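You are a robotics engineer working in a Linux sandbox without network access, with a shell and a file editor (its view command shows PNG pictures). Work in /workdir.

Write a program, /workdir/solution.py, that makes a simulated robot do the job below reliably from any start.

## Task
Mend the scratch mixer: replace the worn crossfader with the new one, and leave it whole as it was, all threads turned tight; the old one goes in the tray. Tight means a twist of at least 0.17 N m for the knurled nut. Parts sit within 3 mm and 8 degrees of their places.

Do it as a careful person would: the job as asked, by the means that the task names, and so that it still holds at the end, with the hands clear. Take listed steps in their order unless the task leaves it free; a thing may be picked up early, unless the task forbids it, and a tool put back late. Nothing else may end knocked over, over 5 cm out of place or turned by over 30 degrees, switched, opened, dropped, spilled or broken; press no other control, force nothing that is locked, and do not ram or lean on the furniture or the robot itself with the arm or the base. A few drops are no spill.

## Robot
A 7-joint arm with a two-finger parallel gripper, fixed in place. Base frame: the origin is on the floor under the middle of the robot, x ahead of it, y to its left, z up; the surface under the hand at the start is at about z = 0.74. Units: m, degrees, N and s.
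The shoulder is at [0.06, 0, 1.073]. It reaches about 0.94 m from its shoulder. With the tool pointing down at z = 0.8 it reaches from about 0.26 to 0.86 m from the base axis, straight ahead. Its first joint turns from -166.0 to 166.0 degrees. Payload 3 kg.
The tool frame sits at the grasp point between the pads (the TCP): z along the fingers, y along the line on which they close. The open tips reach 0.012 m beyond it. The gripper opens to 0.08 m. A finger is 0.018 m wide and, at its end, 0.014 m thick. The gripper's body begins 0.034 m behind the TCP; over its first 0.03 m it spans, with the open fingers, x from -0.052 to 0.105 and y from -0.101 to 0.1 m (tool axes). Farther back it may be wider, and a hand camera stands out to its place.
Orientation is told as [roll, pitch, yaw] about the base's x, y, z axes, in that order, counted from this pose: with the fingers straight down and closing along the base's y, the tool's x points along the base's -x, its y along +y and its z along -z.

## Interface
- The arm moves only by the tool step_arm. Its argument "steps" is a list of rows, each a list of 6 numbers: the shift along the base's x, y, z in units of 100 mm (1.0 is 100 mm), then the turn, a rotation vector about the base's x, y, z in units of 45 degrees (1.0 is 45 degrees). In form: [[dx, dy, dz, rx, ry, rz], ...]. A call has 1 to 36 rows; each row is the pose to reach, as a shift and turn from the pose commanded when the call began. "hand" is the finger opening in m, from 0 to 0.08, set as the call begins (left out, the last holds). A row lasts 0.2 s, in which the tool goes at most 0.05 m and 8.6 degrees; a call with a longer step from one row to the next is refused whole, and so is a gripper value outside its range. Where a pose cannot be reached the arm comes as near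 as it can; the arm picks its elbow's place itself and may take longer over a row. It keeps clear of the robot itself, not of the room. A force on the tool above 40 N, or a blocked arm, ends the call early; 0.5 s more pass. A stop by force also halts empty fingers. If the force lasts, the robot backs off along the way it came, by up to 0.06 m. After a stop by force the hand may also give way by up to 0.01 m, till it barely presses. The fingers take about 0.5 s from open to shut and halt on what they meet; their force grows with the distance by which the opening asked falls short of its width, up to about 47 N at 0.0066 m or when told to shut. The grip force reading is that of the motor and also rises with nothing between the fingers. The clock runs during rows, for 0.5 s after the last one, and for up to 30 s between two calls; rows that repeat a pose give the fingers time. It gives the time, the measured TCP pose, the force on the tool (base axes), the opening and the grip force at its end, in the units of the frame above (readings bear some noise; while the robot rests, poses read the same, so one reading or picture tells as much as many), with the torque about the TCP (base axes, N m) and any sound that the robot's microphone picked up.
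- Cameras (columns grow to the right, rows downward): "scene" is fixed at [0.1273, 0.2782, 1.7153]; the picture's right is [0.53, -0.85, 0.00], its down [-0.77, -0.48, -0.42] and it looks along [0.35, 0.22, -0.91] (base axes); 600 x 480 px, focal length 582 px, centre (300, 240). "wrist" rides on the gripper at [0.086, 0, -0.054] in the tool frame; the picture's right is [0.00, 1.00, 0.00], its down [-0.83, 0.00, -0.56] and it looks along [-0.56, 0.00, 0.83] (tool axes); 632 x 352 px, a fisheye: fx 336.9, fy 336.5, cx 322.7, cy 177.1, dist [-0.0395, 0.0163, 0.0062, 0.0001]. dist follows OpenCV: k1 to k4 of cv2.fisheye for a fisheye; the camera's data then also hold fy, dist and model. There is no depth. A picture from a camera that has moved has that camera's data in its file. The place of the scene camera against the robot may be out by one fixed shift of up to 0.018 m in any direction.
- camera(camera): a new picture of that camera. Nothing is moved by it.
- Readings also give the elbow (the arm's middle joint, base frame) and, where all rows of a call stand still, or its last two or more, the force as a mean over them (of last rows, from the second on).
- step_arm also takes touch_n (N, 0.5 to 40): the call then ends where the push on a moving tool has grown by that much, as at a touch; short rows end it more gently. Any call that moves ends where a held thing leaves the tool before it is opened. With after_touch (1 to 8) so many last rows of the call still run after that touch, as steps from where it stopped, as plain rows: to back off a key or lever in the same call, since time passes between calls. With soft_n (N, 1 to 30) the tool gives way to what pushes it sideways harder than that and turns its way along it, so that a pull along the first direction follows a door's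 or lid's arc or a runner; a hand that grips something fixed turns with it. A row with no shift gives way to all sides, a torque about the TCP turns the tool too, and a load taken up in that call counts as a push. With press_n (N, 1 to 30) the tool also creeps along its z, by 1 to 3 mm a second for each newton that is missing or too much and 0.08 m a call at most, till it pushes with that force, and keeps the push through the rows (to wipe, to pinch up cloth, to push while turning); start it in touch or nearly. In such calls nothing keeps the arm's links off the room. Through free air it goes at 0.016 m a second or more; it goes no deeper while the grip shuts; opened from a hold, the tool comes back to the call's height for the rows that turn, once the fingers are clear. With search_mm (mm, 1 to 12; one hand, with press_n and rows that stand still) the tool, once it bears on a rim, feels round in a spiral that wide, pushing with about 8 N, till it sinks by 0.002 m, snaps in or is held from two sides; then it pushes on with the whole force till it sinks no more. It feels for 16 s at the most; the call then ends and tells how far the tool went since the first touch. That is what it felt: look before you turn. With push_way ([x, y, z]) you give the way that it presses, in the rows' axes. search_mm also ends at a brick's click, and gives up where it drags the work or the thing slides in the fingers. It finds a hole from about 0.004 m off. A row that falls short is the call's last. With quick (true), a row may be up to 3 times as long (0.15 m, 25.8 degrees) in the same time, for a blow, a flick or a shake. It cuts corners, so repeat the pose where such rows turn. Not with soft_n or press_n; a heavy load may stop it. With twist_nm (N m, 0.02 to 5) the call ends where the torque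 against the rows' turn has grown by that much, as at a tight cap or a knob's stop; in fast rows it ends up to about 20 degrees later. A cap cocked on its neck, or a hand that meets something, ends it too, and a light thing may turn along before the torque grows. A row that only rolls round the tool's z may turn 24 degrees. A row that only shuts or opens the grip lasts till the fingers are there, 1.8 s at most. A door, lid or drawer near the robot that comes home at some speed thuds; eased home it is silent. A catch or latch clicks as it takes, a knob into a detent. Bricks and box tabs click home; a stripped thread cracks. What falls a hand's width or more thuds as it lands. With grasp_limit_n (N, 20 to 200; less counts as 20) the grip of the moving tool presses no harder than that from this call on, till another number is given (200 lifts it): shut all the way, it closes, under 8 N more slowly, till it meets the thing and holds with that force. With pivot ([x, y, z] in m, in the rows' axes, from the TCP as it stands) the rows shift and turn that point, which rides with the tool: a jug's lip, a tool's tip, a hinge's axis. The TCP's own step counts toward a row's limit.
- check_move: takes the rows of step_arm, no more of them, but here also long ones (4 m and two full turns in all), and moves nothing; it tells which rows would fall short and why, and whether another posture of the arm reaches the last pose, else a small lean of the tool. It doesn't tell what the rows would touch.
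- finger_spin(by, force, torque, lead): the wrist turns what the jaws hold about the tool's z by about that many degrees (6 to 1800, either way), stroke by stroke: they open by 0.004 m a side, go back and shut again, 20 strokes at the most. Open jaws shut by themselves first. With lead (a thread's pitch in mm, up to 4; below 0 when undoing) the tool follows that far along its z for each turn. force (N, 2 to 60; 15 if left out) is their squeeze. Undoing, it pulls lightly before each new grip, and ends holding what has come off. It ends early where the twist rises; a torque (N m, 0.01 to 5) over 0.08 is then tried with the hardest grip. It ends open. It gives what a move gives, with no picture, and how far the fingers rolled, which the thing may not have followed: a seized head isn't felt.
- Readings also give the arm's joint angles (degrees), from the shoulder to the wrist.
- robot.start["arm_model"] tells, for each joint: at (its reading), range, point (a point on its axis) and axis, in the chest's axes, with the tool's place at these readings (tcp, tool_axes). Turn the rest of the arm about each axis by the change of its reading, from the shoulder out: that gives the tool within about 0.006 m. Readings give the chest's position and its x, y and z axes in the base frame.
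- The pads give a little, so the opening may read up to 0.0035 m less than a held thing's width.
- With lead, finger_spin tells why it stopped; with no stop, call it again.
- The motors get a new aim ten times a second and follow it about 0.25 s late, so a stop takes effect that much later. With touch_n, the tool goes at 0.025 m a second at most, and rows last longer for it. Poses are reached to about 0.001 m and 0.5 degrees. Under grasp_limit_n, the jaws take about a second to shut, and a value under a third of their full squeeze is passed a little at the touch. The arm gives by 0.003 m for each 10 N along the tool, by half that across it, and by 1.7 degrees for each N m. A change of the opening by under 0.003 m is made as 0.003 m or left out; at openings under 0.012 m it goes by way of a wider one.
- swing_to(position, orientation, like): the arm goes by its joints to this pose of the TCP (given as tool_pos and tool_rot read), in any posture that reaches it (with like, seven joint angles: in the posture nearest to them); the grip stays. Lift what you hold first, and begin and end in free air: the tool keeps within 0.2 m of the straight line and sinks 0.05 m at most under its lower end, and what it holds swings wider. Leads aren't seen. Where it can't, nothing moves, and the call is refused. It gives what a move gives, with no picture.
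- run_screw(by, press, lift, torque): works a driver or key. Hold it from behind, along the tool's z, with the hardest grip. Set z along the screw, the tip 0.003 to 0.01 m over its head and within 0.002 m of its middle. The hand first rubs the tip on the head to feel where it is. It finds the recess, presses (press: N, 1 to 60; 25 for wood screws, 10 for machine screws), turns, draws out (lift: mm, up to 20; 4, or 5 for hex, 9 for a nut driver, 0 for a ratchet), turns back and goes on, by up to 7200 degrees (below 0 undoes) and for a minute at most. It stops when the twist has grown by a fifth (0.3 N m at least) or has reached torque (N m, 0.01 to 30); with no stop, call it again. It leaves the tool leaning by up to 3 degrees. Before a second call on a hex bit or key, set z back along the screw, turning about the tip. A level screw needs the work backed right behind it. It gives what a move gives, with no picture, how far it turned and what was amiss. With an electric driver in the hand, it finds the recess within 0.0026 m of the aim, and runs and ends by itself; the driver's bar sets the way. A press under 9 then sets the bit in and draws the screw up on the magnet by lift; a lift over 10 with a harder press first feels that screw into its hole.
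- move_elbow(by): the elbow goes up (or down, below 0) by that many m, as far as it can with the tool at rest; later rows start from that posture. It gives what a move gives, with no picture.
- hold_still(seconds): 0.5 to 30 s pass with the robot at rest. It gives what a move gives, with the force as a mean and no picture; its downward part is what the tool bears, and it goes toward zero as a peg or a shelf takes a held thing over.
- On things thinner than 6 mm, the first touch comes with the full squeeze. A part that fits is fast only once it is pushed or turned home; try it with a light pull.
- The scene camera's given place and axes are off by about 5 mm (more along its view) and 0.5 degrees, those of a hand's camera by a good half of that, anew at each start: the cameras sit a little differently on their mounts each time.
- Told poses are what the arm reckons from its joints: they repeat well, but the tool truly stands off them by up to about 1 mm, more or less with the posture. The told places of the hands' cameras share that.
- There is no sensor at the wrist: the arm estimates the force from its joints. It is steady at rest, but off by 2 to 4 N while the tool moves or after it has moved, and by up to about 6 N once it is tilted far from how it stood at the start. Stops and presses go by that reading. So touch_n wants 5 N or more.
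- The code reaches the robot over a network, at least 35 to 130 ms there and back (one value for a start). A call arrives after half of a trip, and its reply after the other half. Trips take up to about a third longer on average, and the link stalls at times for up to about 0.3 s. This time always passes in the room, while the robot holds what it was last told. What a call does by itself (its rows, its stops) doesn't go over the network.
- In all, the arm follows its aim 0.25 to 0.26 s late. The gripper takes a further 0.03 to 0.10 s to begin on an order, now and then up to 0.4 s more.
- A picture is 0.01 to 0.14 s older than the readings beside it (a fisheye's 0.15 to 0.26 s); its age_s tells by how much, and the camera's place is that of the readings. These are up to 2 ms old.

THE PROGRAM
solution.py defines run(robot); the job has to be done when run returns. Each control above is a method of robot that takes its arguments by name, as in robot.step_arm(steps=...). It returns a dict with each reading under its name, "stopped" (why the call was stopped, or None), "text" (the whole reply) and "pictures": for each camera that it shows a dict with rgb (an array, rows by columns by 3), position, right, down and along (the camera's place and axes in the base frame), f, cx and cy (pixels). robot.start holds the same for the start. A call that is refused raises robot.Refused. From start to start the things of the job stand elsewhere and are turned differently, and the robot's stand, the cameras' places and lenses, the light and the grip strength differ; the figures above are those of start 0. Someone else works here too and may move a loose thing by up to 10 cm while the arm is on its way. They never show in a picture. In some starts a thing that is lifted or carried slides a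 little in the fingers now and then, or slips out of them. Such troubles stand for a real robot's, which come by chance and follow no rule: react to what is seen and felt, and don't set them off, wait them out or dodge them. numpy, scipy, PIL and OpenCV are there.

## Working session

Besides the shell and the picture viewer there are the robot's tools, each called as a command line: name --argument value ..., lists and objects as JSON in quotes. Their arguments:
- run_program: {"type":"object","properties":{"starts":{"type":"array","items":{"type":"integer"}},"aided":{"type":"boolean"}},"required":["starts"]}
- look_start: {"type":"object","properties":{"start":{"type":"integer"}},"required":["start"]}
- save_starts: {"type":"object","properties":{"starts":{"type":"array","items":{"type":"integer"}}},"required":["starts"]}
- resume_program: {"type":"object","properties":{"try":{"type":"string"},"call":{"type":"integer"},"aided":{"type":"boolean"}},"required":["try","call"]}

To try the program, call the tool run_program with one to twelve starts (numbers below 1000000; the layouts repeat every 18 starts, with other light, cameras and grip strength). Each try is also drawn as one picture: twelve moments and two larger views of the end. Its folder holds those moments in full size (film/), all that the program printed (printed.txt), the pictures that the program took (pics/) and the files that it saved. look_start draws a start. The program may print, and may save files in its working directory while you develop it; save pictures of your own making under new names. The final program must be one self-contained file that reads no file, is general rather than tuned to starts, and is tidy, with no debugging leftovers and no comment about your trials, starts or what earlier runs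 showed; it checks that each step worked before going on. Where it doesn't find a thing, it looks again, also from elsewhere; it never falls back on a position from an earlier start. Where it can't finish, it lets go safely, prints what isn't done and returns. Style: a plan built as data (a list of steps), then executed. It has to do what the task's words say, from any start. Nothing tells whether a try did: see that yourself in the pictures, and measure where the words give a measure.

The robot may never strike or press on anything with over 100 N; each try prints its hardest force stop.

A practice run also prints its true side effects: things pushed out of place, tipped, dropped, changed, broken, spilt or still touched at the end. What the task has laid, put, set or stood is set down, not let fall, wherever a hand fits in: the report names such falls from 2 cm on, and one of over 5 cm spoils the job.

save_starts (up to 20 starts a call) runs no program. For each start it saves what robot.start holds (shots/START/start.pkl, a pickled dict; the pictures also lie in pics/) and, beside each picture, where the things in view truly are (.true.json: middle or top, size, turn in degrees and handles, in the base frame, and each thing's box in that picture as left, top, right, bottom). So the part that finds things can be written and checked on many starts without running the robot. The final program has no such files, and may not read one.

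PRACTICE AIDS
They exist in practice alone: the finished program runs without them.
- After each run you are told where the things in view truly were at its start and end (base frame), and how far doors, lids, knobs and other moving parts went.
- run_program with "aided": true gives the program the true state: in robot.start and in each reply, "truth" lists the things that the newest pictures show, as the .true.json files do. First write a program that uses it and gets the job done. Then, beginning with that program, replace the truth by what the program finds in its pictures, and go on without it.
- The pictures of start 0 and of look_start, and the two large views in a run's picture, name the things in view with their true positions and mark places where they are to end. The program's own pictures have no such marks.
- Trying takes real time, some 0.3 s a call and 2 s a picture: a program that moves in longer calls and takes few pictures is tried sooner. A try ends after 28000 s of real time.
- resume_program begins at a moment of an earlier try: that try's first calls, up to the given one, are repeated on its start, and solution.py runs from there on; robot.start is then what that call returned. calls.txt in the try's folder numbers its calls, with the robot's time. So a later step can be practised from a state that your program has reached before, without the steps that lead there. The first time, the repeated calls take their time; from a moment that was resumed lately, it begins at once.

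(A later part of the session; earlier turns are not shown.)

run_program --starts '[136,131,133,134,142,143,144,145,146,147]'

```text
start 136: the program ran to its end; ended at 786 s after 528 calls; force stops 0; side effects: none; picture: runs/069_start136/film.png
truly, at the start (base frame, m): scratch mixer middle [0.73, -0.12, 0.781], turned -134.0 degrees; fader cover middle [0.674, -0.068, 0.804], turned -134.0 degrees; fader cap middle [0.674, -0.068, 0.824], turned -134.0 degrees; new crossfader middle [0.636, -0.324, 0.751], turned 162.0 degrees; knurled nut middle [0.71, -0.031, 0.82], turned -134.0 degrees; knurled nut middle [0.639, -0.105, 0.82], turned -134.0 degrees; worn crossfader middle [0.674, -0.068, 0.805], turned -134.0 degrees; scrap tray top [0.82, 0.049, 0.744], turned -128.0 degrees
truly, at the end (base frame, m): scratch mixer middle [0.73, -0.12, 0.781], turned -134.0 degrees; fader cover middle [0.675, -0.068, 0.804], turned -134.0 degrees; fader cap middle [0.486, -0.112, 0.749], turned 60.0 degrees; new crossfader middle [0.636, -0.324, 0.751], turned 162.0 degrees; knurled nut middle [0.71, -0.031, 0.82], turned -134.0 degrees; knurled nut middle [0.791, -0.028, 0.753], turned 130.0 degrees; worn crossfader middle [0.675, -0.068, 0.805], turned -134.0 degrees; scrap tray top [0.82, 0.049, 0.744], turned -128.0 degrees; scratch mixer channel two fader middle [0.724, -0.17, 0.801], slid to 0.036 (shut 0.0, open 0.045); spare part holder middle [0.562, -0.194, 0.747], turned -135.0 degrees; scratch mixer channel two gain knob middle [0.745, -0.223, 0.803], turned to 0.0 degrees (shut -140.0, open 140.0); scratch mixer channel one fader middle [0.779, -0.112, 0.801], slid to 0.036 (shut 0.0, open 0.045); scratch mixer channel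 one gain knob middle [0.833, -0.13, 0.803], turned to 0.0 degrees (shut -140.0, open 140.0); tray middle [0.82, 0.049, 0.752], turned -128.0 degrees; speaker driver middle [0.371, -0.315, 0.748], turned -135.0 degrees; grille cap middle [0.439, -0.382, 0.75], turned -135.0 degrees
truly, parts that move: scratch mixer channel one fader slides from 0 (shut) to 45 (open) mm: 36 at the start, 36 to 36 on the way, 36 at the end; scratch mixer channel two fader slides from 0 (shut) to 45 (open) mm: 36 at the start, 36 to 36 on the way, 36 at the end; scratch mixer channel one gain knob turns from -140 (shut) to 140 (open) degrees: 0 at the start, 0 to 0 on the way, 0 at the end; scratch mixer channel two gain knob turns from -140 (shut) to 140 (open) degrees: 0 at the start, 0 to 0 on the way, 0 at the end
DROP cap wall 1 tilt 20
pull off the cap: dropped
pull off the cap: the cap slipped out of the fingers
DROP right nut wall 0 tilt 20
undo the right nut: dropped
undo the right nut: the right nut is not to be found
undo the right nut: the right nut is no longer where it was
undo the right nut: the right nut is not to be found
undo the right nut: the right nut is not to be found
undo the right nut: the right nut is no longer where it was
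undo the right nut: the right nut is not to be found
undo the right nut: the right nut is no longer where it was
Not done: undo the right nut; undo the left nut
t=786 calls=528 cpu=281

start 131: the program ran to its end; ended at 788 s after 468 calls; force stops 0; side effects: none; picture: runs/069_start131/film.png
truly, at the start (base frame, m): scratch mixer middle [0.583, 0.288, 0.781], turned -89.0 degrees; fader cover middle [0.507, 0.286, 0.804], turned -89.0 degrees; fader cap middle [0.507, 0.286, 0.824], turned -89.0 degrees; new crossfader middle [0.486, 0.094, 0.751], turned 109.0 degrees; knurled nut middle [0.506, 0.337, 0.82], turned -89.0 degrees; knurled nut middle [0.508, 0.235, 0.82], turned -89.0 degrees; worn crossfader middle [0.507, 0.286, 0.805], turned -89.0 degrees; scrap tray top [0.59, 0.522, 0.744], turned -90.0 degrees; scratch mixer channel one fader middle [0.611, 0.329, 0.801], slid to 0.036 (shut 0.0, open 0.045); scratch mixer channel two fader middle [0.613, 0.249, 0.801], slid to 0.036 (shut 0.0, open 0.045); scratch mixer channel one gain knob middle [0.663, 0.354, 0.803], turned to 0.0 degrees (shut -140.0, open 140.0); scratch mixer channel two gain knob middle [0.666, 0.226, 0.803], turned to 0.0 degrees (shut -140.0, open 140.0); spare part holder middle [0.585, 0.11, 0.747], turned -90.0 degrees; tray middle [0.59, 0.522, 0.752], turned -90.0 degrees
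truly, at the end (base frame, m): scratch mixer middle [0.583, 0.288, 0.781], turned -89.0 degrees; fader cover middle [0.507, 0.287, 0.804], turned -89.0 degrees; fader cap middle [0.653, 0.057, 0.749], turned 56.0 degrees; new crossfader middle [0.486, 0.094, 0.751], turned 109.0 degrees; knurled nut middle [0.439, -0.033, 0.748], turned -149.0 degrees; knurled nut middle [0.478, 0.008, 0.748], turned -27.0 degrees; worn crossfader middle [0.507, 0.287, 0.805], turned -89.0 degrees; scrap tray top [0.59, 0.522, 0.744], turned -90.0 degrees; speaker driver middle [0.535, -0.11, 0.748], turned -90.0 degrees; felt ring middle [0.535, -0.19, 0.749], turned -90.0 degrees; spare part holder middle [0.585, 0.11, 0.747], turned -90.0 degrees; ear cup middle [0.655, -0.241, 0.753], turned -90.0 degrees; ear pad middle [0.725, -0.115, 0.749], turned -90.0 degrees; scratch mixer channel two fader middle [0.613, 0.249, 0.801], slid to 0.036 (shut 0.0, open 0.045); scratch mixer channel two gain knob middle [0.666, 0.226, 0.803], turned to 0.0 degrees (shut -140.0, open 140.0); scratch mixer channel one fader middle [0.611, 0.329, 0.801], slid to 0.036 (shut 0.0, open 0.045)
truly, parts that move: scratch mixer channel one fader slides from 0 (shut) to 45 (open) mm: 36 at the start, 36 to 36 on the way, 36 at the end; scratch mixer channel two fader slides from 0 (shut) to 45 (open) mm: 36 at the start, 36 to 36 on the way, 36 at the end; scratch mixer channel one gain knob turns from -140 (shut) to 140 (open) degrees: 0 at the start, 0 to 0 on the way, 0 at the end; scratch mixer channel two gain knob turns from -140 (shut) to 140 (open) degrees: 0 at the start, 0 to 0 on the way, 0 at the end
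DROP cap wall 0 tilt 20
pull off the cap: dropped
DROP right nut wall 1 tilt 0
undo the right nut: dropped
DROP left nut wall 1 tilt 45
undo the left nut: dropped
undo the left nut: the left nut is not to be found
undo the left nut: the left nut is no longer where it was
Done: the new fader is in, the mixer is whole and the worn fader is in the tray.
t=788 calls=468 cpu=214

start 133: the program ran to its end; ended at 500 s after 287 calls; force stops 0; side effects: none; picture: runs/069_start133/film.png
truly, at the start (base frame, m): scratch mixer middle [0.657, 0.383, 0.781], turned -85.0 degrees; fader cover middle [0.581, 0.376, 0.804], turned -85.0 degrees; fader cap middle [0.581, 0.376, 0.824], turned -85.0 degrees; new crossfader middle [0.674, 0.088, 0.751], turned -74.0 degrees; knurled nut middle [0.576, 0.427, 0.82], turned -85.0 degrees; knurled nut middle [0.586, 0.325, 0.82], turned -85.0 degrees; worn crossfader middle [0.581, 0.376, 0.805], turned -85.0 degrees; scrap tray top [0.628, 0.59, 0.744], turned -83.0 degrees; spare part holder middle [0.585, 0.21, 0.747], turned -90.0 degrees; scratch mixer channel two fader middle [0.69, 0.346, 0.801], slid to 0.036 (shut 0.0, open 0.045); scratch mixer channel one fader middle [0.682, 0.426, 0.801], slid to 0.036 (shut 0.0, open 0.045); speaker driver middle [0.535, -0.01, 0.748], turned -90.0 degrees; scratch mixer channel two gain knob middle [0.745, 0.327, 0.803], turned to 0.0 degrees (shut -140.0, open 140.0); grille cap middle [0.63, -0.01, 0.75], turned -90.0 degrees
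truly, at the end (base frame, m): scratch mixer middle [0.656, 0.383, 0.781], turned -84.0 degrees; fader cover middle [0.58, 0.376, 0.804], turned -84.0 degrees; fader cap middle [0.486, 0.208, 0.749], turned -75.0 degrees; new crossfader middle [0.674, 0.088, 0.751], turned -74.0 degrees; knurled nut middle [0.462, 0.077, 0.748], turned 78.0 degrees; knurled nut middle [0.486, 0.127, 0.748], turned 167.0 degrees; worn crossfader middle [0.581, 0.376, 0.805], turned -84.0 degrees; scrap tray top [0.628, 0.59, 0.744], turned -83.0 degrees; speaker driver middle [0.535, -0.01, 0.748], turned -90.0 degrees; felt ring middle [0.535, -0.09, 0.749], turned -90.0 degrees; grille cap middle [0.63, -0.01, 0.75], turned -90.0 degrees; spare part holder middle [0.585, 0.21, 0.747], turned -90.0 degrees; ear pad middle [0.725, -0.015, 0.749], turned -90.0 degrees; ear cup middle [0.655, -0.141, 0.753], turned -90.0 degrees; scratch mixer channel two fader middle [0.689, 0.346, 0.801], slid to 0.036 (shut 0.0, open 0.045); scratch mixer channel two gain knob middle [0.744, 0.327, 0.803], turned to 0.0 degrees (shut -140.0, open 140.0)
truly, parts that move: scratch mixer channel two fader slides from 0 (shut) to 45 (open) mm: 36 at the start, 36 to 36 on the way, 36 at the end; scratch mixer channel one fader slides from 0 (shut) to 45 (open) mm: 36 at the start, 36 to 36 on the way, 36 at the end; scratch mixer channel two gain knob turns from -140 (shut) to 140 (open) degrees: 0 at the start, 0 to 0 on the way, 0 at the end; scratch mixer channel one gain knob turns from -140 (shut) to 140 (open) degrees: 0 at the start, 0 to 0 on the way, 0 at the end
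DROP cap wall 1 tilt 20
pull off the cap: dropped
DROP right nut wall 0 tilt 20
undo the right nut: dropped
undo the right nut: the right nut is no longer where it was
DROP left nut wall 2 tilt 45
undo the left nut: dropped
Done: the new fader is in, the mixer is whole and the worn fader is in the tray.
t=500 calls=287 cpu=91

start 134: the program ran to its end; ended at 429 s after 235 calls; force stops 0; side effects: none; picture: runs/069_start134/film.png
truly, at the start (base frame, m): scratch mixer middle [0.672, 0.458, 0.781], turned -95.0 degrees; fader cover middle [0.596, 0.464, 0.804], turned -95.0 degrees; fader cap middle [0.596, 0.464, 0.824], turned -95.0 degrees; new crossfader middle [0.578, 0.275, 0.751], turned 170.0 degrees; knurled nut middle [0.6, 0.515, 0.82], turned -95.0 degrees; knurled nut middle [0.592, 0.413, 0.82], turned -95.0 degrees; worn crossfader middle [0.596, 0.464, 0.805], turned -95.0 degrees; scrap tray top [0.555, 0.661, 0.744], turned -90.0 degrees; spare part holder middle [0.685, 0.26, 0.747], turned -90.0 degrees; scratch mixer channel two fader middle [0.698, 0.416, 0.801], slid to 0.036 (shut 0.0, open 0.045); speaker driver middle [0.635, 0.04, 0.748], turned -90.0 degrees
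truly, at the end (base frame, m): scratch mixer middle [0.671, 0.457, 0.781], turned -94.0 degrees; fader cover middle [0.595, 0.463, 0.804], turned -94.0 degrees; fader cap middle [0.587, 0.195, 0.749], turned 150.0 degrees; new crossfader middle [0.578, 0.275, 0.751], turned 170.0 degrees; knurled nut middle [0.566, 0.135, 0.748], turned 104.0 degrees; knurled nut middle [0.566, -0.123, 0.748], turned 91.0 degrees; worn crossfader middle [0.595, 0.463, 0.805], turned -94.0 degrees; scrap tray top [0.555, 0.661, 0.744], turned -90.0 degrees; speaker driver middle [0.635, 0.04, 0.748], turned -90.0 degrees; spare part holder middle [0.685, 0.26, 0.747], turned -90.0 degrees; grille cap middle [0.73, 0.04, 0.75], turned -90.0 degrees; felt ring middle [0.635, -0.04, 0.749], turned -90.0 degrees; ear pad middle [0.825, 0.035, 0.749], turned -90.0 degrees; ear cup middle [0.755, -0.091, 0.753], turned -90.0 degrees; scratch mixer channel two fader middle [0.697, 0.415, 0.801], slid to 0.036 (shut 0.0, open 0.045); scratch mixer channel two gain knob middle [0.748, 0.388, 0.803], turned to 0.0 degrees (shut -140.0, open 140.0)
truly, parts that move: scratch mixer channel two fader slides from 0 (shut) to 45 (open) mm: 36 at the start, 36 to 36 on the way, 36 at the end; scratch mixer channel one fader slides from 0 (shut) to 45 (open) mm: 36 at the start, 36 to 36 on the way, 36 at the end; scratch mixer channel two gain knob turns from -140 (shut) to 140 (open) degrees: 0 at the start, 0 to 0 on the way, 0 at the end; scratch mixer channel one gain knob turns from -140 (shut) to 140 (open) degrees: 0 at the start, 0 to 0 on the way, 0 at the end
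DROP cap wall 1 tilt 35
pull off the cap: dropped
DROP right nut wall 2 tilt 0
undo the right nut: dropped
DROP left nut wall 1 tilt 35
undo the left nut: dropped
Done: the new fader is in, the mixer is whole and the worn fader is in the tray.
t=429 calls=235 cpu=74

start 142: the program ran to its end; ended at 577 s after 339 calls; force stops 0; side effects: none; picture: runs/069_start142/film.png
truly, at the start (base frame, m): scratch mixer middle [0.531, 0.298, 0.781], turned -89.0 degrees; fader cover middle [0.455, 0.298, 0.804], turned -89.0 degrees; fader cap middle [0.455, 0.298, 0.824], turned -89.0 degrees; new crossfader middle [0.49, 0.023, 0.751], turned 180.0 degrees; knurled nut middle [0.455, 0.348, 0.82], turned -89.0 degrees; knurled nut middle [0.456, 0.247, 0.82], turned -89.0 degrees; worn crossfader middle [0.455, 0.298, 0.805], turned -89.0 degrees; scrap tray top [0.48, 0.522, 0.744], turned -90.0 degrees; tray middle [0.48, 0.522, 0.752], turned -90.0 degrees; scratch mixer channel one fader middle [0.56, 0.339, 0.801], slid to 0.036 (shut 0.0, open 0.045); scratch mixer channel two fader middle [0.561, 0.259, 0.801], slid to 0.036 (shut 0.0, open 0.045); scratch mixer channel one gain knob middle [0.612, 0.363, 0.803], turned to 0.0 degrees (shut -140.0, open 140.0); scratch mixer channel two gain knob middle [0.614, 0.235, 0.803], turned to 0.0 degrees (shut -140.0, open 140.0)
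truly, at the end (base frame, m): scratch mixer middle [0.531, 0.299, 0.781], turned -89.0 degrees; fader cover middle [0.455, 0.297, 0.804], turned -89.0 degrees; fader cap middle [0.485, 0.088, 0.749], turned 180.0 degrees; new crossfader middle [0.49, 0.023, 0.751], turned 180.0 degrees; knurled nut middle [0.745, 0.108, 0.748], turned 175.0 degrees; knurled nut middle [0.684, 0.149, 0.748], turned -163.0 degrees; worn crossfader middle [0.455, 0.298, 0.805], turned -89.0 degrees; scrap tray top [0.48, 0.523, 0.744], turned -90.0 degrees; spare part holder middle [0.585, 0.11, 0.747], turned -90.0 degrees; scratch mixer channel two gain knob middle [0.614, 0.236, 0.803], turned to 0.0 degrees (shut -140.0, open 140.0); scratch mixer channel two fader middle [0.561, 0.259, 0.801], slid to 0.036 (shut 0.0, open 0.045); scratch mixer channel one gain knob middle [0.612, 0.364, 0.803], turned to 0.0 degrees (shut -140.0, open 140.0); leaflet middle [0.924, 0.336, 0.873], turned -78.0 degrees; scratch mixer channel one fader middle [0.56, 0.339, 0.801], slid to 0.036 (shut 0.0, open 0.045); speaker driver middle [0.535, -0.11, 0.748], turned -90.0 degrees; felt ring middle [0.535, -0.19, 0.749], turned -90.0 degrees
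truly, parts that move: scratch mixer channel one fader slides from 0 (shut) to 45 (open) mm: 36 at the start, 36 to 36 on the way, 36 at the end; scratch mixer channel two fader slides from 0 (shut) to 45 (open) mm: 36 at the start, 36 to 36 on the way, 36 at the end; scratch mixer channel one gain knob turns from -140 (shut) to 140 (open) degrees: 0 at the start, 0 to 0 on the way, 0 at the end; scratch mixer channel two gain knob turns from -140 (shut) to 140 (open) degrees: 0 at the start, 0 to 0 on the way, 0 at the end
DROP cap wall 0 tilt 0
pull off the cap: dropped
DROP right nut wall 0 tilt 20
undo the right nut: dropped
undo the right nut: the right nut is not rightly between the fingers
DROP left nut wall 0 tilt 20
undo the left nut: dropped
untwist 315 [148.8, -0.4, -153.8, 155.4, -0.4, 24.5, -45.3]
Done: the new fader is in, the mixer is whole and the worn fader is in the tray.
t=577 calls=339 cpu=120

start 143: the program ran to its end; ended at 558 s after 361 calls; force stops 0; side effects: none; picture: runs/069_start143/film.png
truly, at the start (base frame, m): scratch mixer middle [0.491, 0.415, 0.781], turned -101.0 degrees; fader cover middle [0.416, 0.429, 0.804], turned -101.0 degrees; fader cap middle [0.416, 0.429, 0.824], turned -101.0 degrees; new crossfader middle [0.602, 0.229, 0.751], turned 63.0 degrees; knurled nut middle [0.426, 0.479, 0.82], turned -101.0 degrees; knurled nut middle [0.407, 0.379, 0.82], turned -101.0 degrees; worn crossfader middle [0.416, 0.429, 0.805], turned -101.0 degrees; scrap tray top [0.483, 0.625, 0.744], turned -102.0 degrees; grille cap middle [0.58, -0.01, 0.75], turned -90.0 degrees; speaker driver middle [0.485, -0.01, 0.748], turned -90.0 degrees; spare part holder middle [0.535, 0.21, 0.747],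 turned -90.0 degrees; ear pad middle [0.675, -0.015, 0.749], turned -90.0 degrees; felt ring middle [0.485, -0.09, 0.749], turned -90.0 degrees; scratch mixer channel two gain knob middle [0.56, 0.337, 0.803], turned to 0.0 degrees (shut -140.0, open 140.0); ear cup middle [0.605, -0.141, 0.753], turned -90.0 degrees; scratch mixer channel two fader middle [0.513, 0.371, 0.801], slid to 0.036 (shut 0.0, open 0.045)
truly, at the end (base frame, m): scratch mixer middle [0.491, 0.415, 0.781], turned -101.0 degrees; fader cover middle [0.416, 0.429, 0.804], turned -101.0 degrees; fader cap middle [0.596, 0.509, 0.748], turned -11.0 degrees; new crossfader middle [0.602, 0.229, 0.751], turned 63.0 degrees; knurled nut middle [0.426, 0.479, 0.82], turned -101.0 degrees; knurled nut middle [0.407, 0.379, 0.82], turned -101.0 degrees; worn crossfader middle [0.416, 0.429, 0.805], turned -101.0 degrees; scrap tray top [0.483, 0.625, 0.744], turned -102.0 degrees; scratch mixer channel two fader middle [0.513, 0.371, 0.801], slid to 0.036 (shut 0.0, open 0.045); scratch mixer channel one fader middle [0.527, 0.449, 0.801], slid to 0.036 (shut 0.0, open 0.045); scratch mixer channel two gain knob middle [0.56, 0.337, 0.803], turned to -0.0 degrees (shut -140.0, open 140.0); scratch mixer channel one gain knob middle [0.583, 0.463, 0.803], turned to -0.0 degrees (shut -140.0, open 140.0); tray middle [0.483, 0.625, 0.752], turned -102.0 degrees; spare part holder middle [0.535, 0.21, 0.747], turned -90.0 degrees
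truly, parts that move: scratch mixer channel two gain knob turns from -140 (shut) to 140 (open) degrees: 0 at the start, 0 to 0 on the way, -0 at the end; scratch mixer channel two fader slides from 0 (shut) to 45 (open) mm: 36 at the start, 36 to 36 on the way, 36 at the end; scratch mixer channel one fader slides from 0 (shut) to 45 (open) mm: 36 at the start, 36 to 36 on the way, 36 at the end; scratch mixer channel one gain knob turns from -140 (shut) to 140 (open) degrees: 0 at the start, 0 to 0 on the way, -0 at the end
DROP cap wall 0 tilt 35
pull off the cap: dropped
pull off the cap: the cap is not to be found
pull off the cap: the cap is no longer where it was
pull off the cap: the fingers met something on their way to the cap
pull off the cap: the cap is not to be found
pull off the cap: the cap is no longer where it was
pull off the cap: the fingers missed the cap
pull off the cap: the hand has no room at the cap
Not done: pull off the cap; undo the right nut; undo the left nut
t=558 calls=361 cpu=277

start 144: the program ran to its end; ended at 537 s after 323 calls; force stops 0; side effects: none; picture: runs/069_start144/film.png
truly, at the start (base frame, m): scratch mixer middle [0.443, 0.406, 0.781], turned -101.0 degrees; fader cover middle [0.369, 0.42, 0.804], turned -101.0 degrees; fader cap middle [0.369, 0.42, 0.824], turned -101.0 degrees; new crossfader middle [0.658, 0.228, 0.751], turned 13.0 degrees; knurled nut middle [0.378, 0.47, 0.82], turned -101.0 degrees; knurled nut middle [0.359, 0.37, 0.82], turned -101.0 degrees; worn crossfader middle [0.369, 0.42, 0.805], turned -101.0 degrees; scrap tray top [0.471, 0.618, 0.744], turned -100.0 degrees; scratch mixer channel two fader middle [0.465, 0.361, 0.801], slid to 0.036 (shut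 0.0, open 0.045); scratch mixer channel one fader middle [0.48, 0.44, 0.801], slid to 0.036 (shut 0.0, open 0.045); scratch mixer channel two gain knob middle [0.512, 0.328, 0.803], turned to 0.0 degrees (shut -140.0, open 140.0)
truly, at the end (base frame, m): scratch mixer middle [0.443, 0.406, 0.781], turned -101.0 degrees; fader cover middle [0.369, 0.42, 0.804], turned -101.0 degrees; fader cap middle [0.513, 0.499, 0.749], turned -108.0 degrees; new crossfader middle [0.692, 0.231, 0.751], turned 12.0 degrees; knurled nut middle [0.378, 0.47, 0.82], turned -101.0 degrees; knurled nut middle [0.359, 0.37, 0.82], turned -101.0 degrees; worn crossfader middle [0.369, 0.42, 0.805], turned -101.0 degrees; scrap tray top [0.471, 0.618, 0.744], turned -100.0 degrees; scratch mixer channel two gain knob middle [0.512, 0.328, 0.803], turned to 0.0 degrees (shut -140.0, open 140.0); spare part holder middle [0.485, 0.21, 0.747], turned -90.0 degrees; scratch mixer channel two fader middle [0.465, 0.361, 0.801], slid to 0.036 (shut 0.0, open 0.045); scratch mixer channel one gain knob middle [0.536, 0.454, 0.803], turned to 0.0 degrees (shut -140.0, open 140.0); ear pad middle [0.625, -0.015, 0.749], turned -90.0 degrees; scratch mixer channel one fader middle [0.48, 0.44, 0.801], slid to 0.036 (shut 0.0, open 0.045); grille cap middle [0.53, -0.01, 0.75], turned -90.0 degrees; leaflet middle [0.844, 0.475, 0.873], turned -90.0 degrees
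truly, parts that move: scratch mixer channel two fader slides from 0 (shut) to 45 (open) mm: 36 at the start, 36 to 36 on the way, 36 at the end; scratch mixer channel one fader slides from 0 (shut) to 45 (open) mm: 36 at the start, 36 to 36 on the way, 36 at the end; scratch mixer channel two gain knob turns from -140 (shut) to 140 (open) degrees: 0 at the start, 0 to 0 on the way, 0 at the end; scratch mixer channel one gain knob turns from -140 (shut) to 140 (open) degrees: 0 at the start, 0 to 0 on the way, 0 at the end
DROP cap wall 0 tilt 0
pull off the cap: dropped
pull off the cap: the cap is not to be found
pull off the cap: the cap is not to be found
pull off the cap: the fingers met something on their way to the cap
pull off the cap: the fingers met something on their way to the cap
pull off the cap: the cap is not to be found
pull off the cap: the fingers missed the cap
pull off the cap: the fingers missed the cap
Not done: pull off the cap; undo the right nut; undo the left nut
t=537 calls=323 cpu=236

start 145: the program ran to its end; ended at 493 s after 270 calls; force stops 1, the hardest at 40 N; side effects: none; picture: runs/069_start145/film.png
truly, at the start (base frame, m): scratch mixer middle [0.652, 0.472, 0.781], turned -85.0 degrees; fader cover middle [0.576, 0.466, 0.804], turned -85.0 degrees; fader cap middle [0.576, 0.466, 0.824], turned -85.0 degrees; new crossfader middle [0.725, 0.285, 0.751], turned -24.0 degrees; knurled nut middle [0.572, 0.517, 0.82], turned -85.0 degrees; knurled nut middle [0.581, 0.415, 0.82], turned -85.0 degrees; worn crossfader middle [0.576, 0.466, 0.805], turned -85.0 degrees; scrap tray top [0.52, 0.67, 0.744], turned -83.0 degrees
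truly, at the end (base frame, m): scratch mixer middle [0.652, 0.472, 0.781], turned -85.0 degrees; fader cover middle [0.576, 0.466, 0.804], turned -85.0 degrees; fader cap middle [0.684, 0.197, 0.749], turned 30.0 degrees; new crossfader middle [0.725, 0.285, 0.751], turned -24.0 degrees; knurled nut middle [0.52, 0.183, 0.748], turned -30.0 degrees; knurled nut middle [0.461, 0.163, 0.748], turned 166.0 degrees; worn crossfader middle [0.576, 0.466, 0.805], turned -85.0 degrees; scrap tray top [0.52, 0.67, 0.744], turned -83.0 degrees; spare part holder middle [0.585, 0.26, 0.747], turned -90.0 degrees; speaker driver middle [0.535, 0.04, 0.748], turned -90.0 degrees; ear pad middle [0.725, 0.035, 0.749], turned -90.0 degrees; scratch mixer channel two fader middle [0.684, 0.435, 0.801], slid to 0.036 (shut 0.0, open 0.045); scratch mixer channel two gain knob middle [0.739, 0.415, 0.803], turned to 0.0 degrees (shut -140.0, open 140.0); scratch mixer channel one fader middle [0.678, 0.514, 0.801], slid to 0.036 (shut 0.0, open 0.045); scratch mixer channel one gain knob middle [0.728, 0.543, 0.803], turned to 0.0 degrees (shut -140.0, open 140.0)
truly, parts that move: scratch mixer channel two fader slides from 0 (shut) to 45 (open) mm: 36 at the start, 36 to 36 on the way, 36 at the end; scratch mixer channel one fader slides from 0 (shut) to 45 (open) mm: 36 at the start, 36 to 36 on the way, 36 at the end; scratch mixer channel two gain knob turns from -140 (shut) to 140 (open) degrees: 0 at the start, 0 to 0 on the way, 0 at the end; scratch mixer channel one gain knob turns from -140 (shut) to 140 (open) degrees: 0 at the start, 0 to 0 on the way, 0 at the end
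DROP cap wall 1 tilt 0
pull off the cap: dropped
pull off the cap: the cap does not come to rest where it is meant to
DROP right nut wall 1 tilt 45
undo the right nut: dropped
DROP left nut wall 2 tilt 20
undo the left nut: dropped
undo the left nut: the fingers met something on their way to the left nut
Done: the new fader is in, the mixer is whole and the worn fader is in the tray.
t=493 calls=270 cpu=68

start 146: the program ran to its end; ended at 521 s after 288 calls; force stops 0; side effects: none; picture: runs/069_start146/film.png
truly, at the start (base frame, m): scratch mixer middle [0.687, 0.442, 0.781], turned -96.0 degrees; fader cover middle [0.612, 0.451, 0.804], turned -96.0 degrees; fader cap middle [0.612, 0.451, 0.824], turned -96.0 degrees; new crossfader middle [0.465, 0.373, 0.751], turned 172.0 degrees; knurled nut middle [0.617, 0.501, 0.82], turned -96.0 degrees; knurled nut middle [0.606, 0.4, 0.82], turned -96.0 degrees; worn crossfader middle [0.612, 0.451, 0.805], turned -96.0 degrees; scrap tray top [0.578, 0.636, 0.744], turned -96.0 degrees
truly, at the end (base frame, m): scratch mixer middle [0.687, 0.443, 0.781], turned -96.0 degrees; fader cover middle [0.612, 0.451, 0.804], turned -96.0 degrees; fader cap middle [0.492, 0.247, 0.749], turned 105.0 degrees; new crossfader middle [0.465, 0.373, 0.751], turned 172.0 degrees; knurled nut middle [0.471, 0.188, 0.748], turned -165.0 degrees; knurled nut middle [0.692, 0.267, 0.748], turned -47.0 degrees; worn crossfader middle [0.612, 0.451, 0.805], turned -96.0 degrees; scrap tray top [0.578, 0.636, 0.744], turned -96.0 degrees; spare part holder middle [0.585, 0.26, 0.747], turned -90.0 degrees; speaker driver middle [0.535, 0.04, 0.748], turned -90.0 degrees; grille cap middle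 [0.63, 0.04, 0.75], turned -90.0 degrees; felt ring middle [0.535, -0.04, 0.749], turned -90.0 degrees; ear pad middle [0.725, 0.035, 0.749], turned -90.0 degrees; scratch mixer channel two fader middle [0.712, 0.4, 0.801], slid to 0.036 (shut 0.0, open 0.045); ear cup middle [0.655, -0.091, 0.753], turned -90.0 degrees; scratch mixer channel two gain knob middle [0.762, 0.37, 0.803], turned to -0.0 degrees (shut -140.0, open 140.0)
truly, parts that move: scratch mixer channel two fader slides from 0 (shut) to 45 (open) mm: 36 at the start, 36 to 36 on the way, 36 at the end; scratch mixer channel one fader slides from 0 (shut) to 45 (open) mm: 36 at the start, 36 to 36 on the way, 36 at the end; scratch mixer channel two gain knob turns from -140 (shut) to 140 (open) degrees: 0 at the start, 0 to 0 on the way, -0 at the end; scratch mixer channel one gain knob turns from -140 (shut) to 140 (open) degrees: 0 at the start, 0 to 0 on the way, -0 at the end
DROP cap wall 1 tilt 20
pull off the cap: dropped
DROP right nut wall 1 tilt 35
undo the right nut: dropped
DROP left nut wall 1 tilt 0
undo the left nut: dropped
Done: the new fader is in, the mixer is whole and the worn fader is in the tray.
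t=521 calls=288 cpu=133

start 147: the program ran to its end; ended at 518 s after 294 calls; force stops 0; side effects: none; picture: runs/069_start147/film.png
truly, at the start (base frame, m): scratch mixer middle [0.68, 0.472, 0.781], turned -88.0 degrees; fader cover middle [0.604, 0.47, 0.804], turned -88.0 degrees; fader cap middle [0.604, 0.47, 0.824], turned -88.0 degrees; new crossfader middle [0.472, 0.348, 0.751], turned -81.0 degrees; knurled nut middle [0.602, 0.52, 0.82], turned -88.0 degrees; knurled nut middle [0.605, 0.419, 0.82], turned -88.0 degrees; worn crossfader middle [0.604, 0.47, 0.805], turned -88.0 degrees; scrap tray top [0.542, 0.658, 0.744], turned -88.0 degrees; spare part holder middle [0.585, 0.26, 0.747], turned -90.0 degrees; speaker driver middle [0.535, 0.04, 0.748], turned -90.0 degrees; scratch mixer channel two fader middle [0.71, 0.433, 0.801], slid to 0.036 (shut 0.0, open 0.045); grille cap middle [0.63, 0.04, 0.75], turned -90.0 degrees; scratch mixer channel two gain knob middle [0.764, 0.411, 0.803], turned to 0.0 degrees (shut -140.0, open 140.0); felt ring middle [0.535, -0.04, 0.749], turned -90.0 degrees; scratch mixer channel one fader middle [0.708, 0.513, 0.801], slid to 0.036 (shut 0.0, open 0.045); ear pad middle [0.725, 0.035, 0.749], turned -90.0 degrees
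truly, at the end (base frame, m): scratch mixer middle [0.68, 0.472, 0.781], turned -88.0 degrees; fader cover middle [0.604, 0.47, 0.804], turned -88.0 degrees; fader cap middle [0.487, 0.234, 0.749], turned -60.0 degrees; new crossfader middle [0.472, 0.348, 0.751], turned -81.0 degrees; knurled nut middle [0.446, 0.136, 0.748], turned 30.0 degrees; knurled nut middle [0.686, 0.314, 0.748], turned 129.0 degrees; worn crossfader middle [0.604, 0.47, 0.805], turned -88.0 degrees; scrap tray top [0.542, 0.658, 0.744], turned -88.0 degrees; speaker driver middle [0.535, 0.04, 0.748], turned -90.0 degrees; spare part holder middle [0.585, 0.259, 0.747], turned -90.0 degrees; ear pad middle [0.725, 0.035, 0.749], turned -90.0 degrees; ear cup middle [0.655, -0.091, 0.753], turned -90.0 degrees; scratch mixer channel two fader middle [0.711, 0.433, 0.801], slid to 0.036 (shut 0.0, open 0.045); scratch mixer channel two gain knob middle [0.764, 0.411, 0.803], turned to 0.0 degrees (shut -140.0, open 140.0)
truly, parts that move: scratch mixer channel two fader slides from 0 (shut) to 45 (open) mm: 36 at the start, 36 to 36 on the way, 36 at the end; scratch mixer channel two gain knob turns from -140 (shut) to 140 (open) degrees: 0 at the start, 0 to 0 on the way, 0 at the end; scratch mixer channel one fader slides from 0 (shut) to 45 (open) mm: 36 at the start, 36 to 36 on the way, 36 at the end; scratch mixer channel one gain knob turns from -140 (shut) to 140 (open) degrees: 0 at the start, 0 to 0 on the way, 0 at the end
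DROP cap wall 2 tilt 45
pull off the cap: dropped
DROP right nut wall 2 tilt 0
undo the right nut: dropped
DROP left nut wall 2 tilt 20
undo the left nut: dropped
Done: the new fader is in, the mixer is whole and the worn fader is in the tray.
t=518 calls=294 cpu=93
```

```bash
cd /workdir; grep "calibrated\|found mixer" runs/069_start136/log.txt; n=$(grep -n "DROP" runs/069_start144/log.txt | head -1 | cut -d: -f1); sed -n "$n,\$p" runs/069_start144/log.txt | grep "shows\|SETBACK\|none of\|touch_n\|'hand': 0}\|sightings cap \[('0.[4-9]" | cut -c1-190 | head -90
```

```text
[  3    5.2] found mixer 0.39 (675.5 -67.9 740.0 yaw -134.7 tilt 0.0) 
[ 11   11.2] calibrated 0.8 (675.4 -68.0 740.0 yaw -133.7 tilt 0.0)  [-0.7 -1.8 10.9] [-0.04 -0.05 -0.08]
[ 39   71.5] !!!!! SETBACK dropped
[ 46   77.3] shows cap False 0.16 ['0.15'] (368.7 419.4 815.0 yaw -101.0 tilt 0.0) 
[ 49   80.9] sightings cap [('0.43', '(381.5 488.4 802.5 yaw -134.0 tilt 90.0)'), ('0.43', '(381.5 488.4 802.5 yaw -133.9 tilt 90.0)')]
[ 52   86.5] shows cap False 0.18 ['0.30'] (368.7 419.4 815.0 yaw -101.0 tilt 0.0) 
[ 55   91.4] sightings cap [('0.44', '(373.0 478.8 806.9 yaw 172.3 tilt 90.0)'), ('0.37', '(355.0 349.7 806.9 yaw -105.6 tilt 90.0)'), ('0.30', '(363.3 338.8 802.5 yaw -144.6 tilt 90.0)'), (
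[ 58   98.0] shows cap False 0.28 ['0.23'] (368.7 419.4 815.0 yaw -101.0 tilt 0.0) 
[ 61  101.3] sightings cap [('0.43', '(394.8 484.5 802.5 yaw 178.5 tilt 90.0)'), ('0.28', '(417.9 427.8 802.5 yaw -53.2 tilt 90.0)'), ('0.27', '(407.1 372.8 802.5 yaw -60.9 tilt 90.0)'), ('0
[ 64  107.9] shows cap False 0.15 ['0.05'] (368.7 419.4 815.0 yaw -101.0 tilt 0.0) 
[ 67  111.3] sightings cap [('0.43', '(495.9 453.7 802.5 yaw -148.7 tilt 90.0)')]
[ 70  117.2] shows cap False 0.00 [] (368.7 419.4 815.0 yaw -101.0 tilt 0.0) 
[ 73  120.7] sightings cap [('0.52', '(512.9 498.7 740.0 yaw 69.7 tilt 0.0)'), ('0.45', '(539.1 369.2 806.9 yaw -2.7 tilt 90.0)'), ('0.39', '(375.7 397.4 824.9 yaw 2.7 tilt 90.0)'), ('0.22',
[ 76  127.4] shows cap False 0.00 ['0.33', '0.29', '0.28', '0.30', '0.32'] (368.7 419.4 815.0 yaw -101.0 tilt 0.0) 
[ 79  134.9] shows cap False 0.18 [] (368.7 419.4 815.0 yaw -101.0 tilt 0.0) 
[ 84  141.7] sightings cap [('0.56', '(385.5 486.5 802.5 yaw -176.7 tilt 90.0)'), ('0.50', '(651.5 224.8 740.0 yaw 96.0 tilt 0.0)'), ('0.50', '(684.6 226.6 751.9 yaw -173.3 tilt 90.0)'), ('0
[ 87  148.1] shows cap False 0.00 ['0.39', '0.39', '0.37', '0.51', '0.52', '0.41'] (368.7 419.4 815.0 yaw -101.0 tilt 0.0) 
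[ 90  153.2] sightings cap [('0.45', '(691.3 237.1 751.9 yaw -73.5 tilt 90.0)'), ('0.41', '(642.0 227.2 740.0 yaw 103.4 tilt 0.0)'), ('0.40', '(640.4 226.8 740.0 yaw 104.0 tilt 0.0)')]
[ 90  153.2] shows cap False 0.00 ['0.45', '0.41', '0.40', '0.41', '0.39', '0.39'] (368.7 419.4 815.0 yaw -101.0 tilt 0.0) 
[ 92  159.1] sightings cap [('0.51', '(403.4 483.9 795.0 yaw 42.9 tilt 0.0)'), ('0.46', '(333.0 414.6 795.0 yaw -9.8 tilt 0.0)'), ('0.43', '(448.1 451.3 802.5 yaw 131.8 tilt 90.0)')]
[ 95  165.9] shows cap False 0.11 ['0.37', '0.23', '0.16', '0.08'] (368.7 419.4 815.0 yaw -101.0 tilt 0.0) 
[ 98  171.0] shows cap False 0.16 ['0.30', '0.30', '0.22'] (368.7 419.4 815.0 yaw -101.0 tilt 0.0) 
[104  181.7] sightings cap [('0.56', '(689.8 230.7 747.5 yaw -125.4 tilt 90.0)')]
[107  186.7] shows cap False 0.00 ['0.34', '0.34', '0.40', '0.40', '0.40'] (368.7 419.4 815.0 yaw -101.0 tilt 0.0) 
[109  192.7] !!!!! SETBACK the cap is not to be found
[115  201.2] shows cap False 0.00 ['0.16'] (368.5 419.7 815.0 yaw -101.1 tilt 0.0) 
[118  204.7] sightings cap [('0.40', '(382.7 488.7 802.5 yaw -130.7 tilt 90.0)'), ('0.40', '(382.8 488.8 802.5 yaw -130.2 tilt 90.0)'), ('0.31', '(499.0 441.4 802.5 yaw -144.3 tilt 90.0)')]
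[121  210.4] shows cap False 0.26 ['0.27'] (368.5 419.7 815.0 yaw -101.1 tilt 0.0) 
[127  221.3] sightings cap [('0.41', '(392.9 485.0 802.5 yaw 171.8 tilt 90.0)'), ('0.37', '(478.2 378.1 806.9 yaw 100.1 tilt 90.0)'), ('0.37', '(402.1 326.7 802.5 yaw -52.3 tilt 90.0)'), ('0
[130  227.8] shows cap False 0.17 ['0.22', '-0.10'] (368.5 419.7 815.0 yaw -101.1 tilt 0.0) 
[135  234.4] sightings cap [('0.49', '(512.8 498.5 740.0 yaw 71.7 tilt 0.0)'), ('0.45', '(540.0 366.3 806.9 yaw -10.2 tilt 90.0)'), ('0.40', '(372.3 395.0 820.5 yaw 40.2 tilt 90.0)'), ('0.23
[138  240.8] shows cap False 0.00 ['0.38', '0.38', '0.30', '0.28'] (368.5 419.7 815.0 yaw -101.1 tilt 0.0) 
[141  246.5] shows cap False 0.15 [] (368.5 419.7 815.0 yaw -101.1 tilt 0.0) 
[147  255.6] shows cap False 0.10 ['0.07'] (368.5 419.7 815.0 yaw -101.1 tilt 0.0) 
[153  263.3] shows cap False 0.32 [] (368.5 419.7 815.0 yaw -101.1 tilt 0.0) 
[155  266.8] sightings cap [('0.54', '(386.2 486.0 802.5 yaw -175.1 tilt 90.0)'), ('0.52', '(385.8 486.3 802.5 yaw -178.6 tilt 90.0)'), ('0.49', '(652.9 224.5 740.0 yaw 96.6 tilt 0.0)'), ('0
[157  271.7] sightings cap [('0.62', '(397.9 477.8 802.5 yaw -172.9 tilt 90.0)'), ('0.45', '(333.4 415.0 795.0 yaw -10.4 tilt 0.0)')]
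[160  276.9] shows cap False 0.16 ['0.25', '0.23'] (368.5 419.7 815.0 yaw -101.1 tilt 0.0) 
[164  284.5] sightings cap [('0.55', '(684.6 234.2 740.0 yaw 106.7 tilt 0.0)')]
[167  289.0] shows cap False 0.00 ['0.39', '0.34', '0.37', '0.38', '0.35'] (368.5 419.7 815.0 yaw -101.1 tilt 0.0) 
[169  293.9] sightings cap [('0.40', '(435.5 -93.2 747.5 yaw -103.0 tilt 90.0)')]
[172  297.3] shows cap False 0.00 ['0.26', '0.22', '0.25'] (368.5 419.7 815.0 yaw -101.1 tilt 0.0) 
[172  297.3] !!!!! SETBACK the cap is not to be found
[178  305.5] shows cap False 0.00 ['0.22'] (368.9 419.4 815.0 yaw -101.1 tilt 0.0) 
[181  308.6] sightings cap [('0.41', '(382.9 489.3 802.5 yaw -128.7 tilt 90.0)'), ('0.41', '(382.9 489.4 802.5 yaw -128.6 tilt 90.0)')]
[184  313.4] shows cap False 0.28 ['0.29'] (368.9 419.4 815.0 yaw -101.1 tilt 0.0) 
[187  317.0] sightings cap [('0.43', '(372.9 479.5 806.9 yaw 171.6 tilt 90.0)'), ('0.40', '(373.2 479.9 806.9 yaw 160.9 tilt 90.0)'), ('0.29', '(378.7 330.6 795.0 yaw 78.8 tilt 0.0)'), ('0.2
[190  322.6] sightings cap [('0.42', '(396.0 485.1 802.5 yaw -150.1 tilt 90.0)'), ('0.37', '(478.2 374.0 806.9 yaw 100.2 tilt 90.0)'), ('0.31', '(417.8 427.9 802.5 yaw -55.0 tilt 90.0)'), ('
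[193  328.3] shows cap False 0.08 [] (368.9 419.4 815.0 yaw -101.1 tilt 0.0) 
[196  331.3] sightings cap [('0.43', '(496.7 453.2 802.5 yaw -148.6 tilt 90.0)')]
[199  336.3] shows cap False 0.00 [] (368.9 419.4 815.0 yaw -101.1 tilt 0.0) 
[202  339.4] sightings cap [('0.46', '(538.3 365.3 806.9 yaw -4.8 tilt 90.0)'), ('0.41', '(382.3 390.0 824.9 yaw -93.9 tilt 90.0)'), ('0.21', '(353.0 405.1 820.5 yaw 132.3 tilt 90.0)')]
[205  345.5] shows cap False 0.12 [] (368.9 419.4 815.0 yaw -101.1 tilt 0.0) 
[208  349.1] shows cap False 0.00 ['0.26'] (368.9 419.4 815.0 yaw -101.1 tilt 0.0) 
[213  355.2] sightings cap [('0.53', '(385.6 483.7 802.5 yaw -174.2 tilt 90.0)'), ('0.53', '(385.6 483.6 802.5 yaw -173.8 tilt 90.0)'), ('0.52', '(339.9 411.8 795.0 yaw -11.0 tilt 0.0)'), ('
[215  360.0] sightings cap [('0.60', '(397.3 476.8 802.5 yaw -172.9 tilt 90.0)'), ('0.45', '(333.0 414.1 795.0 yaw 169.4 tilt 0.0)'), ('0.43', '(380.0 367.3 820.5 yaw -55.2 tilt 90.0)'), ('0
[218  365.6] shows cap False 0.18 ['0.30', '0.35', '0.22'] (368.9 419.4 815.0 yaw -101.1 tilt 0.0) 
[222  373.3] sightings cap [('0.58', '(651.2 224.5 740.0 yaw 104.5 tilt 0.0)'), ('0.53', '(689.2 227.9 747.5 yaw -126.4 tilt 90.0)'), ('0.48', '(682.1 232.4 740.0 yaw 98.1 tilt 0.0)')]
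[225  377.8] sightings cap [('0.42', '(634.7 223.1 747.5 yaw -124.7 tilt 90.0)'), ('0.42', '(634.7 223.1 747.5 yaw -124.6 tilt 90.0)'), ('0.37', '(683.5 243.3 740.0 yaw 104.0 tilt 0.0)')]
[225  377.8] shows cap True 0.00 ['0.42', '0.42', '0.37', '0.56', '0.56', '0.43'] (633.9 217.1 765.8 yaw 102.5 tilt 147.2) 
[225  377.8] none of cost 21.90
[228  382.5] shows cap True 0.53 [] (634.1 220.1 765.8 yaw 104.0 tilt 147.2) 
[229  382.5] shows cap True 0.54 [] (634.1 219.8 765.8 yaw 104.7 tilt 147.2) 
[231  388.2]    x19 {'touch_n': 7} [632.3, 229.6, 775.6] [-4.9, 27.2, 99.7] F [-0.4, -0.5, -0.1] gap 33.7 J 42 42 -17 106 -25 39 -50 stopped in row 18: TOUCH
[231  388.2] !!!!! SETBACK the fingers met something on their way to the cap
[236  392.5] sightings cap [('0.44', '(631.0 216.4 751.9 yaw -168.0 tilt 90.0)'), ('0.39', '(636.4 223.5 747.5 yaw -120.6 tilt 90.0)'), ('0.36', '(689.4 234.2 747.5 yaw -112.4 tilt 90.0)'), 
[236  392.5] shows cap True 0.57 ['0.44', '0.39', '0.36', '0.28', '0.35', '0.36', '0.52'] (635.6 217.6 765.8 yaw 103.0 tilt 147.2) 
[236  392.5] none of cost 24.04
[241  401.4] shows cap False 0.20 [] (635.6 217.6 765.8 yaw 103.0 tilt 147.2) 
[243  407.1]    x19 {'touch_n': 7} [633.5, 227.3, 775.4] [4.6, -27.2, -81.6] F [-1.4, -1.4, -0.4] gap 33.5 J 68 53 -43 106 12 38 106 stopped in row 19: TOUCH
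[243  407.1] !!!!! SETBACK the fingers met something on their way to the cap
[248  413.8] shows cap False 0.43 ['0.36', '0.28', '0.39', '0.29'] (635.6 217.6 765.8 yaw 103.0 tilt 147.2) 
[251  418.6] sightings cap [('0.46', '(526.1 333.5 806.9 yaw -173.5 tilt 90.0)'), ('0.41', '(693.9 241.6 740.0 yaw 104.2 tilt 0.0)'), ('0.38', '(670.8 236.3 740.0 yaw 102.6 tilt 0.0)'), ('0.
[254  423.3] shows cap False 0.36 ['0.25', '0.18'] (635.6 217.6 765.8 yaw 103.0 tilt 147.2) 
[257  427.3] shows cap False 0.51 ['0.37', '0.37', '0.32', '0.29', '0.35'] (635.6 217.6 765.8 yaw 103.0 tilt 147.2) 
[260  431.2] sightings cap [('0.40', '(689.0 244.1 740.0 yaw 105.6 tilt 0.0)'), ('0.39', '(689.0 244.1 740.0 yaw 103.9 tilt 0.0)'), ('0.35', '(670.5 219.3 751.9 yaw -174.2 tilt 90.0)')]
[266  439.9] shows cap False 0.00 [] (635.6 217.6 765.8 yaw 103.0 tilt 147.2) 
[269  442.7] sightings cap [('0.42', '(495.9 454.5 802.5 yaw -141.7 tilt 90.0)')]
[272  448.4] sightings cap [('0.50', '(513.3 499.0 740.0 yaw 70.2 tilt 0.0)'), ('0.45', '(540.4 368.8 806.9 yaw -10.2 tilt 90.0)'), ('0.36', '(376.5 397.8 824.9 yaw 0.6 tilt 90.0)'), ('0.23'
[275  454.0] shows cap False 0.00 ['0.24'] (635.6 217.6 765.8 yaw 103.0 tilt 147.2) 
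[278  458.8] shows cap False 0.00 [] (635.6 217.6 765.8 yaw 103.0 tilt 147.2) 
[281  462.4] sightings cap [('0.45', '(394.3 484.4 802.5 yaw 175.9 tilt 90.0)'), ('0.31', '(447.0 447.8 795.0 yaw 142.2 tilt 0.0)'), ('0.29', '(429.6 453.9 806.9 yaw 76.9 tilt 90.0)'), ('0.2
[284  468.3] shows cap False 0.00 ['0.35'] (635.6 217.6 765.8 yaw 103.0 tilt 147.2) 
[287  472.3] shows cap False 0.00 [] (635.6 217.6 765.8 yaw 103.0 tilt 147.2) 
[289  475.4] sightings cap [('0.53', '(385.6 486.2 802.5 yaw -178.6 tilt 90.0)'), ('0.53', '(386.0 485.9 802.5 yaw -174.8 tilt 90.0)'), ('0.50', '(679.2 233.4 751.9 yaw 97.3 tilt 90.0)'), ('
[291  480.6] sightings cap [('0.62', '(398.4 478.8 802.5 yaw -174.4 tilt 90.0)'), ('0.44', '(349.7 419.6 802.5 yaw -56.4 tilt 90.0)'), ('0.43', '(348.6 414.1 802.5 yaw -56.9 tilt 90.0)')]
[294  485.9] shows cap False 0.00 ['0.31'] (635.6 217.6 765.8 yaw 103.0 tilt 147.2) 
[298  494.3] sightings cap [('0.56', '(678.1 232.1 740.0 yaw 103.2 tilt 0.0)'), ('0.55', '(693.7 236.1 740.0 yaw 107.4 tilt 0.0)')]
[300  498.0] !!!!! SETBACK the cap is not to be found
[304  503.6] shows cap True 0.54 ['0.38', '0.38', '0.27', '0.36', '0.39', '0.50'] (641.3 218.9 765.8 yaw 102.1 tilt 147.2) 
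[304  503.6] none of cost 45.85
[307  508.6] shows cap True 0.54 [] (640.9 221.1 765.8 yaw 104.6 tilt 147.2) 
```

```bash
cd /workdir; n=$(grep -n "force\b.*stopped\|stopped.*force\|above 40\|40 N" runs/069_start145/log.txt | head -1 | cut -d: -f1); grep -n "stopped" runs/069_start145/log.txt | grep -v TOUCH | cut -c1-300; n=$(grep -n "stopped" runs/069_start145/log.txt | grep -v TOUCH | head -1 | cut -d: -f1); sed -n "$((n-14)),$((n+8))p" runs/069_start145/log.txt | cut -c1-200
```

```text
286:[217  418.1]    x12 {'touch_n': 7} [461.9, 49.3, 755.8] [-0.2, -35.5, 90.0] F [-1.9, 3.3, -0.8] gap 23.0 J 27 27 -27 142 80 48 -161 stopped in row 11: the force on the tool passed its limit at 40 N (the readings are from after the stop); the commanded pose is now the measured one
[206  397.8]    view 45 wrist
[206  397.8] shows left nut True 0.76 [] (459.9 -117.2 755.0 yaw 150.1 tilt 179.9) 
[207  399.1]    x2 {'hand': 0.045} [463.6, -112.2, 813.7] [0.3, 55.9, 60.3] F [-0.1, 1.7, 3.2] gap 44.8 J 37 31 -35 132 -33 59 -31 
[208  403.6]    x19 {'touch_n': 7} [463.1, -112.9, 762.5] [0.3, 55.9, 60.3] F [0.2, 2.4, 3.3] gap 44.8 J 34 39 -31 130 -31 54 -30 stopped in row 19: TOUCH
[209  405.2]    x1 {'hand': 0} [463.0, -112.8, 762.5] [0.3, 55.9, 60.3] F [0.3, 2.5, 3.3] gap 23.0 J 34 39 -31 130 -31 54 -30 
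[210  405.2]    view 46 wrist
[210  405.2] in hand left nut True [0.88, 0.92, 0.92] off [-3.3  0.   2.1] [0. 0. 0.] 
[211  406.9]    x4 {'touch_n': 15} [462.6, -112.9, 771.3] [0.3, 55.9, 60.3] F [0.6, 2.1, 1.3] gap 23.0 J 34 38 -32 130 -31 54 -30 
[212  408.6]    x5  [462.3, -112.4, 817.7] [0.3, 55.9, 60.3] F [0.5, 2.9, 2.4] gap 23.0 J 36 30 -34 133 -33 59 -31 
[213  408.6] chose cost 1.55 (best 1.55) (460.8 71.7 758.5 yaw -90.0 tilt 124.0) wind 36
[214  413.7]    x17  [461.1, 46.6, 812.1] [0.1, -34.0, 89.7] F [-1.6, 1.0, -0.9] gap 23.0 J 31 15 -32 147 70 45 -152 
[215  413.7]    view 47 wrist
[215  413.7] in hand left nut True [0.77, 0.77, 0.47] off [-2.5  0.7  0.5] [-0.1  2.7 -0.2] 
[216  415.2]    x3  [461.5, 48.4, 781.5] [0.1, -36.3, 89.8] F [-1.6, 1.8, -0.6] gap 23.0 J 28 22 -29 144 76 48 -158 
[217  418.1]    x12 {'touch_n': 7} [461.9, 49.3, 755.8] [-0.2, -35.5, 90.0] F [-1.9, 3.3, -0.8] gap 23.0 J 27 27 -27 142 80 48 -161 stopped in row 11: the force on the tool passed its limit at 40 N (t
[218  419.1]    x1 {'hand': 0.045} [462.4, 48.2, 756.2] [-0.3, -35.9, 89.9] F [-1.5, 0.1, -1.0] gap 45.1 J 27 27 -27 142 80 48 -162 
[219  420.8]    x5  [462.3, 47.5, 811.0] [-0.3, -35.9, 90.0] F [-1.3, 0.2, -2.1] gap 45.1 J 28 16 -30 146 71 47 -153 
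[220  420.8]    view 48 wrist
[220  420.8] shows left nut True 0.60 [] (460.2 62.0 752.0 yaw 179.7 tilt 91.2) 
[221  420.8] chose cost 0.01 (best 0.01) (460.3 69.5 865.0 yaw -126.4 tilt 180.0) wind 0
[222  423.4]    x7 {'hand': 0.08} [461.0, 68.3, 865.4] [-0.1, -0.4, 53.4] F [-0.2, 0.4, 0.2] gap 80.0 J 36 0 -26 155 1 23 -44 
[223  423.4]    view 49 wrist
[223  423.4] sightings left nut [('0.64', '(460.5 60.8 752.0 yaw -178.0 tilt 90.0)')]
```

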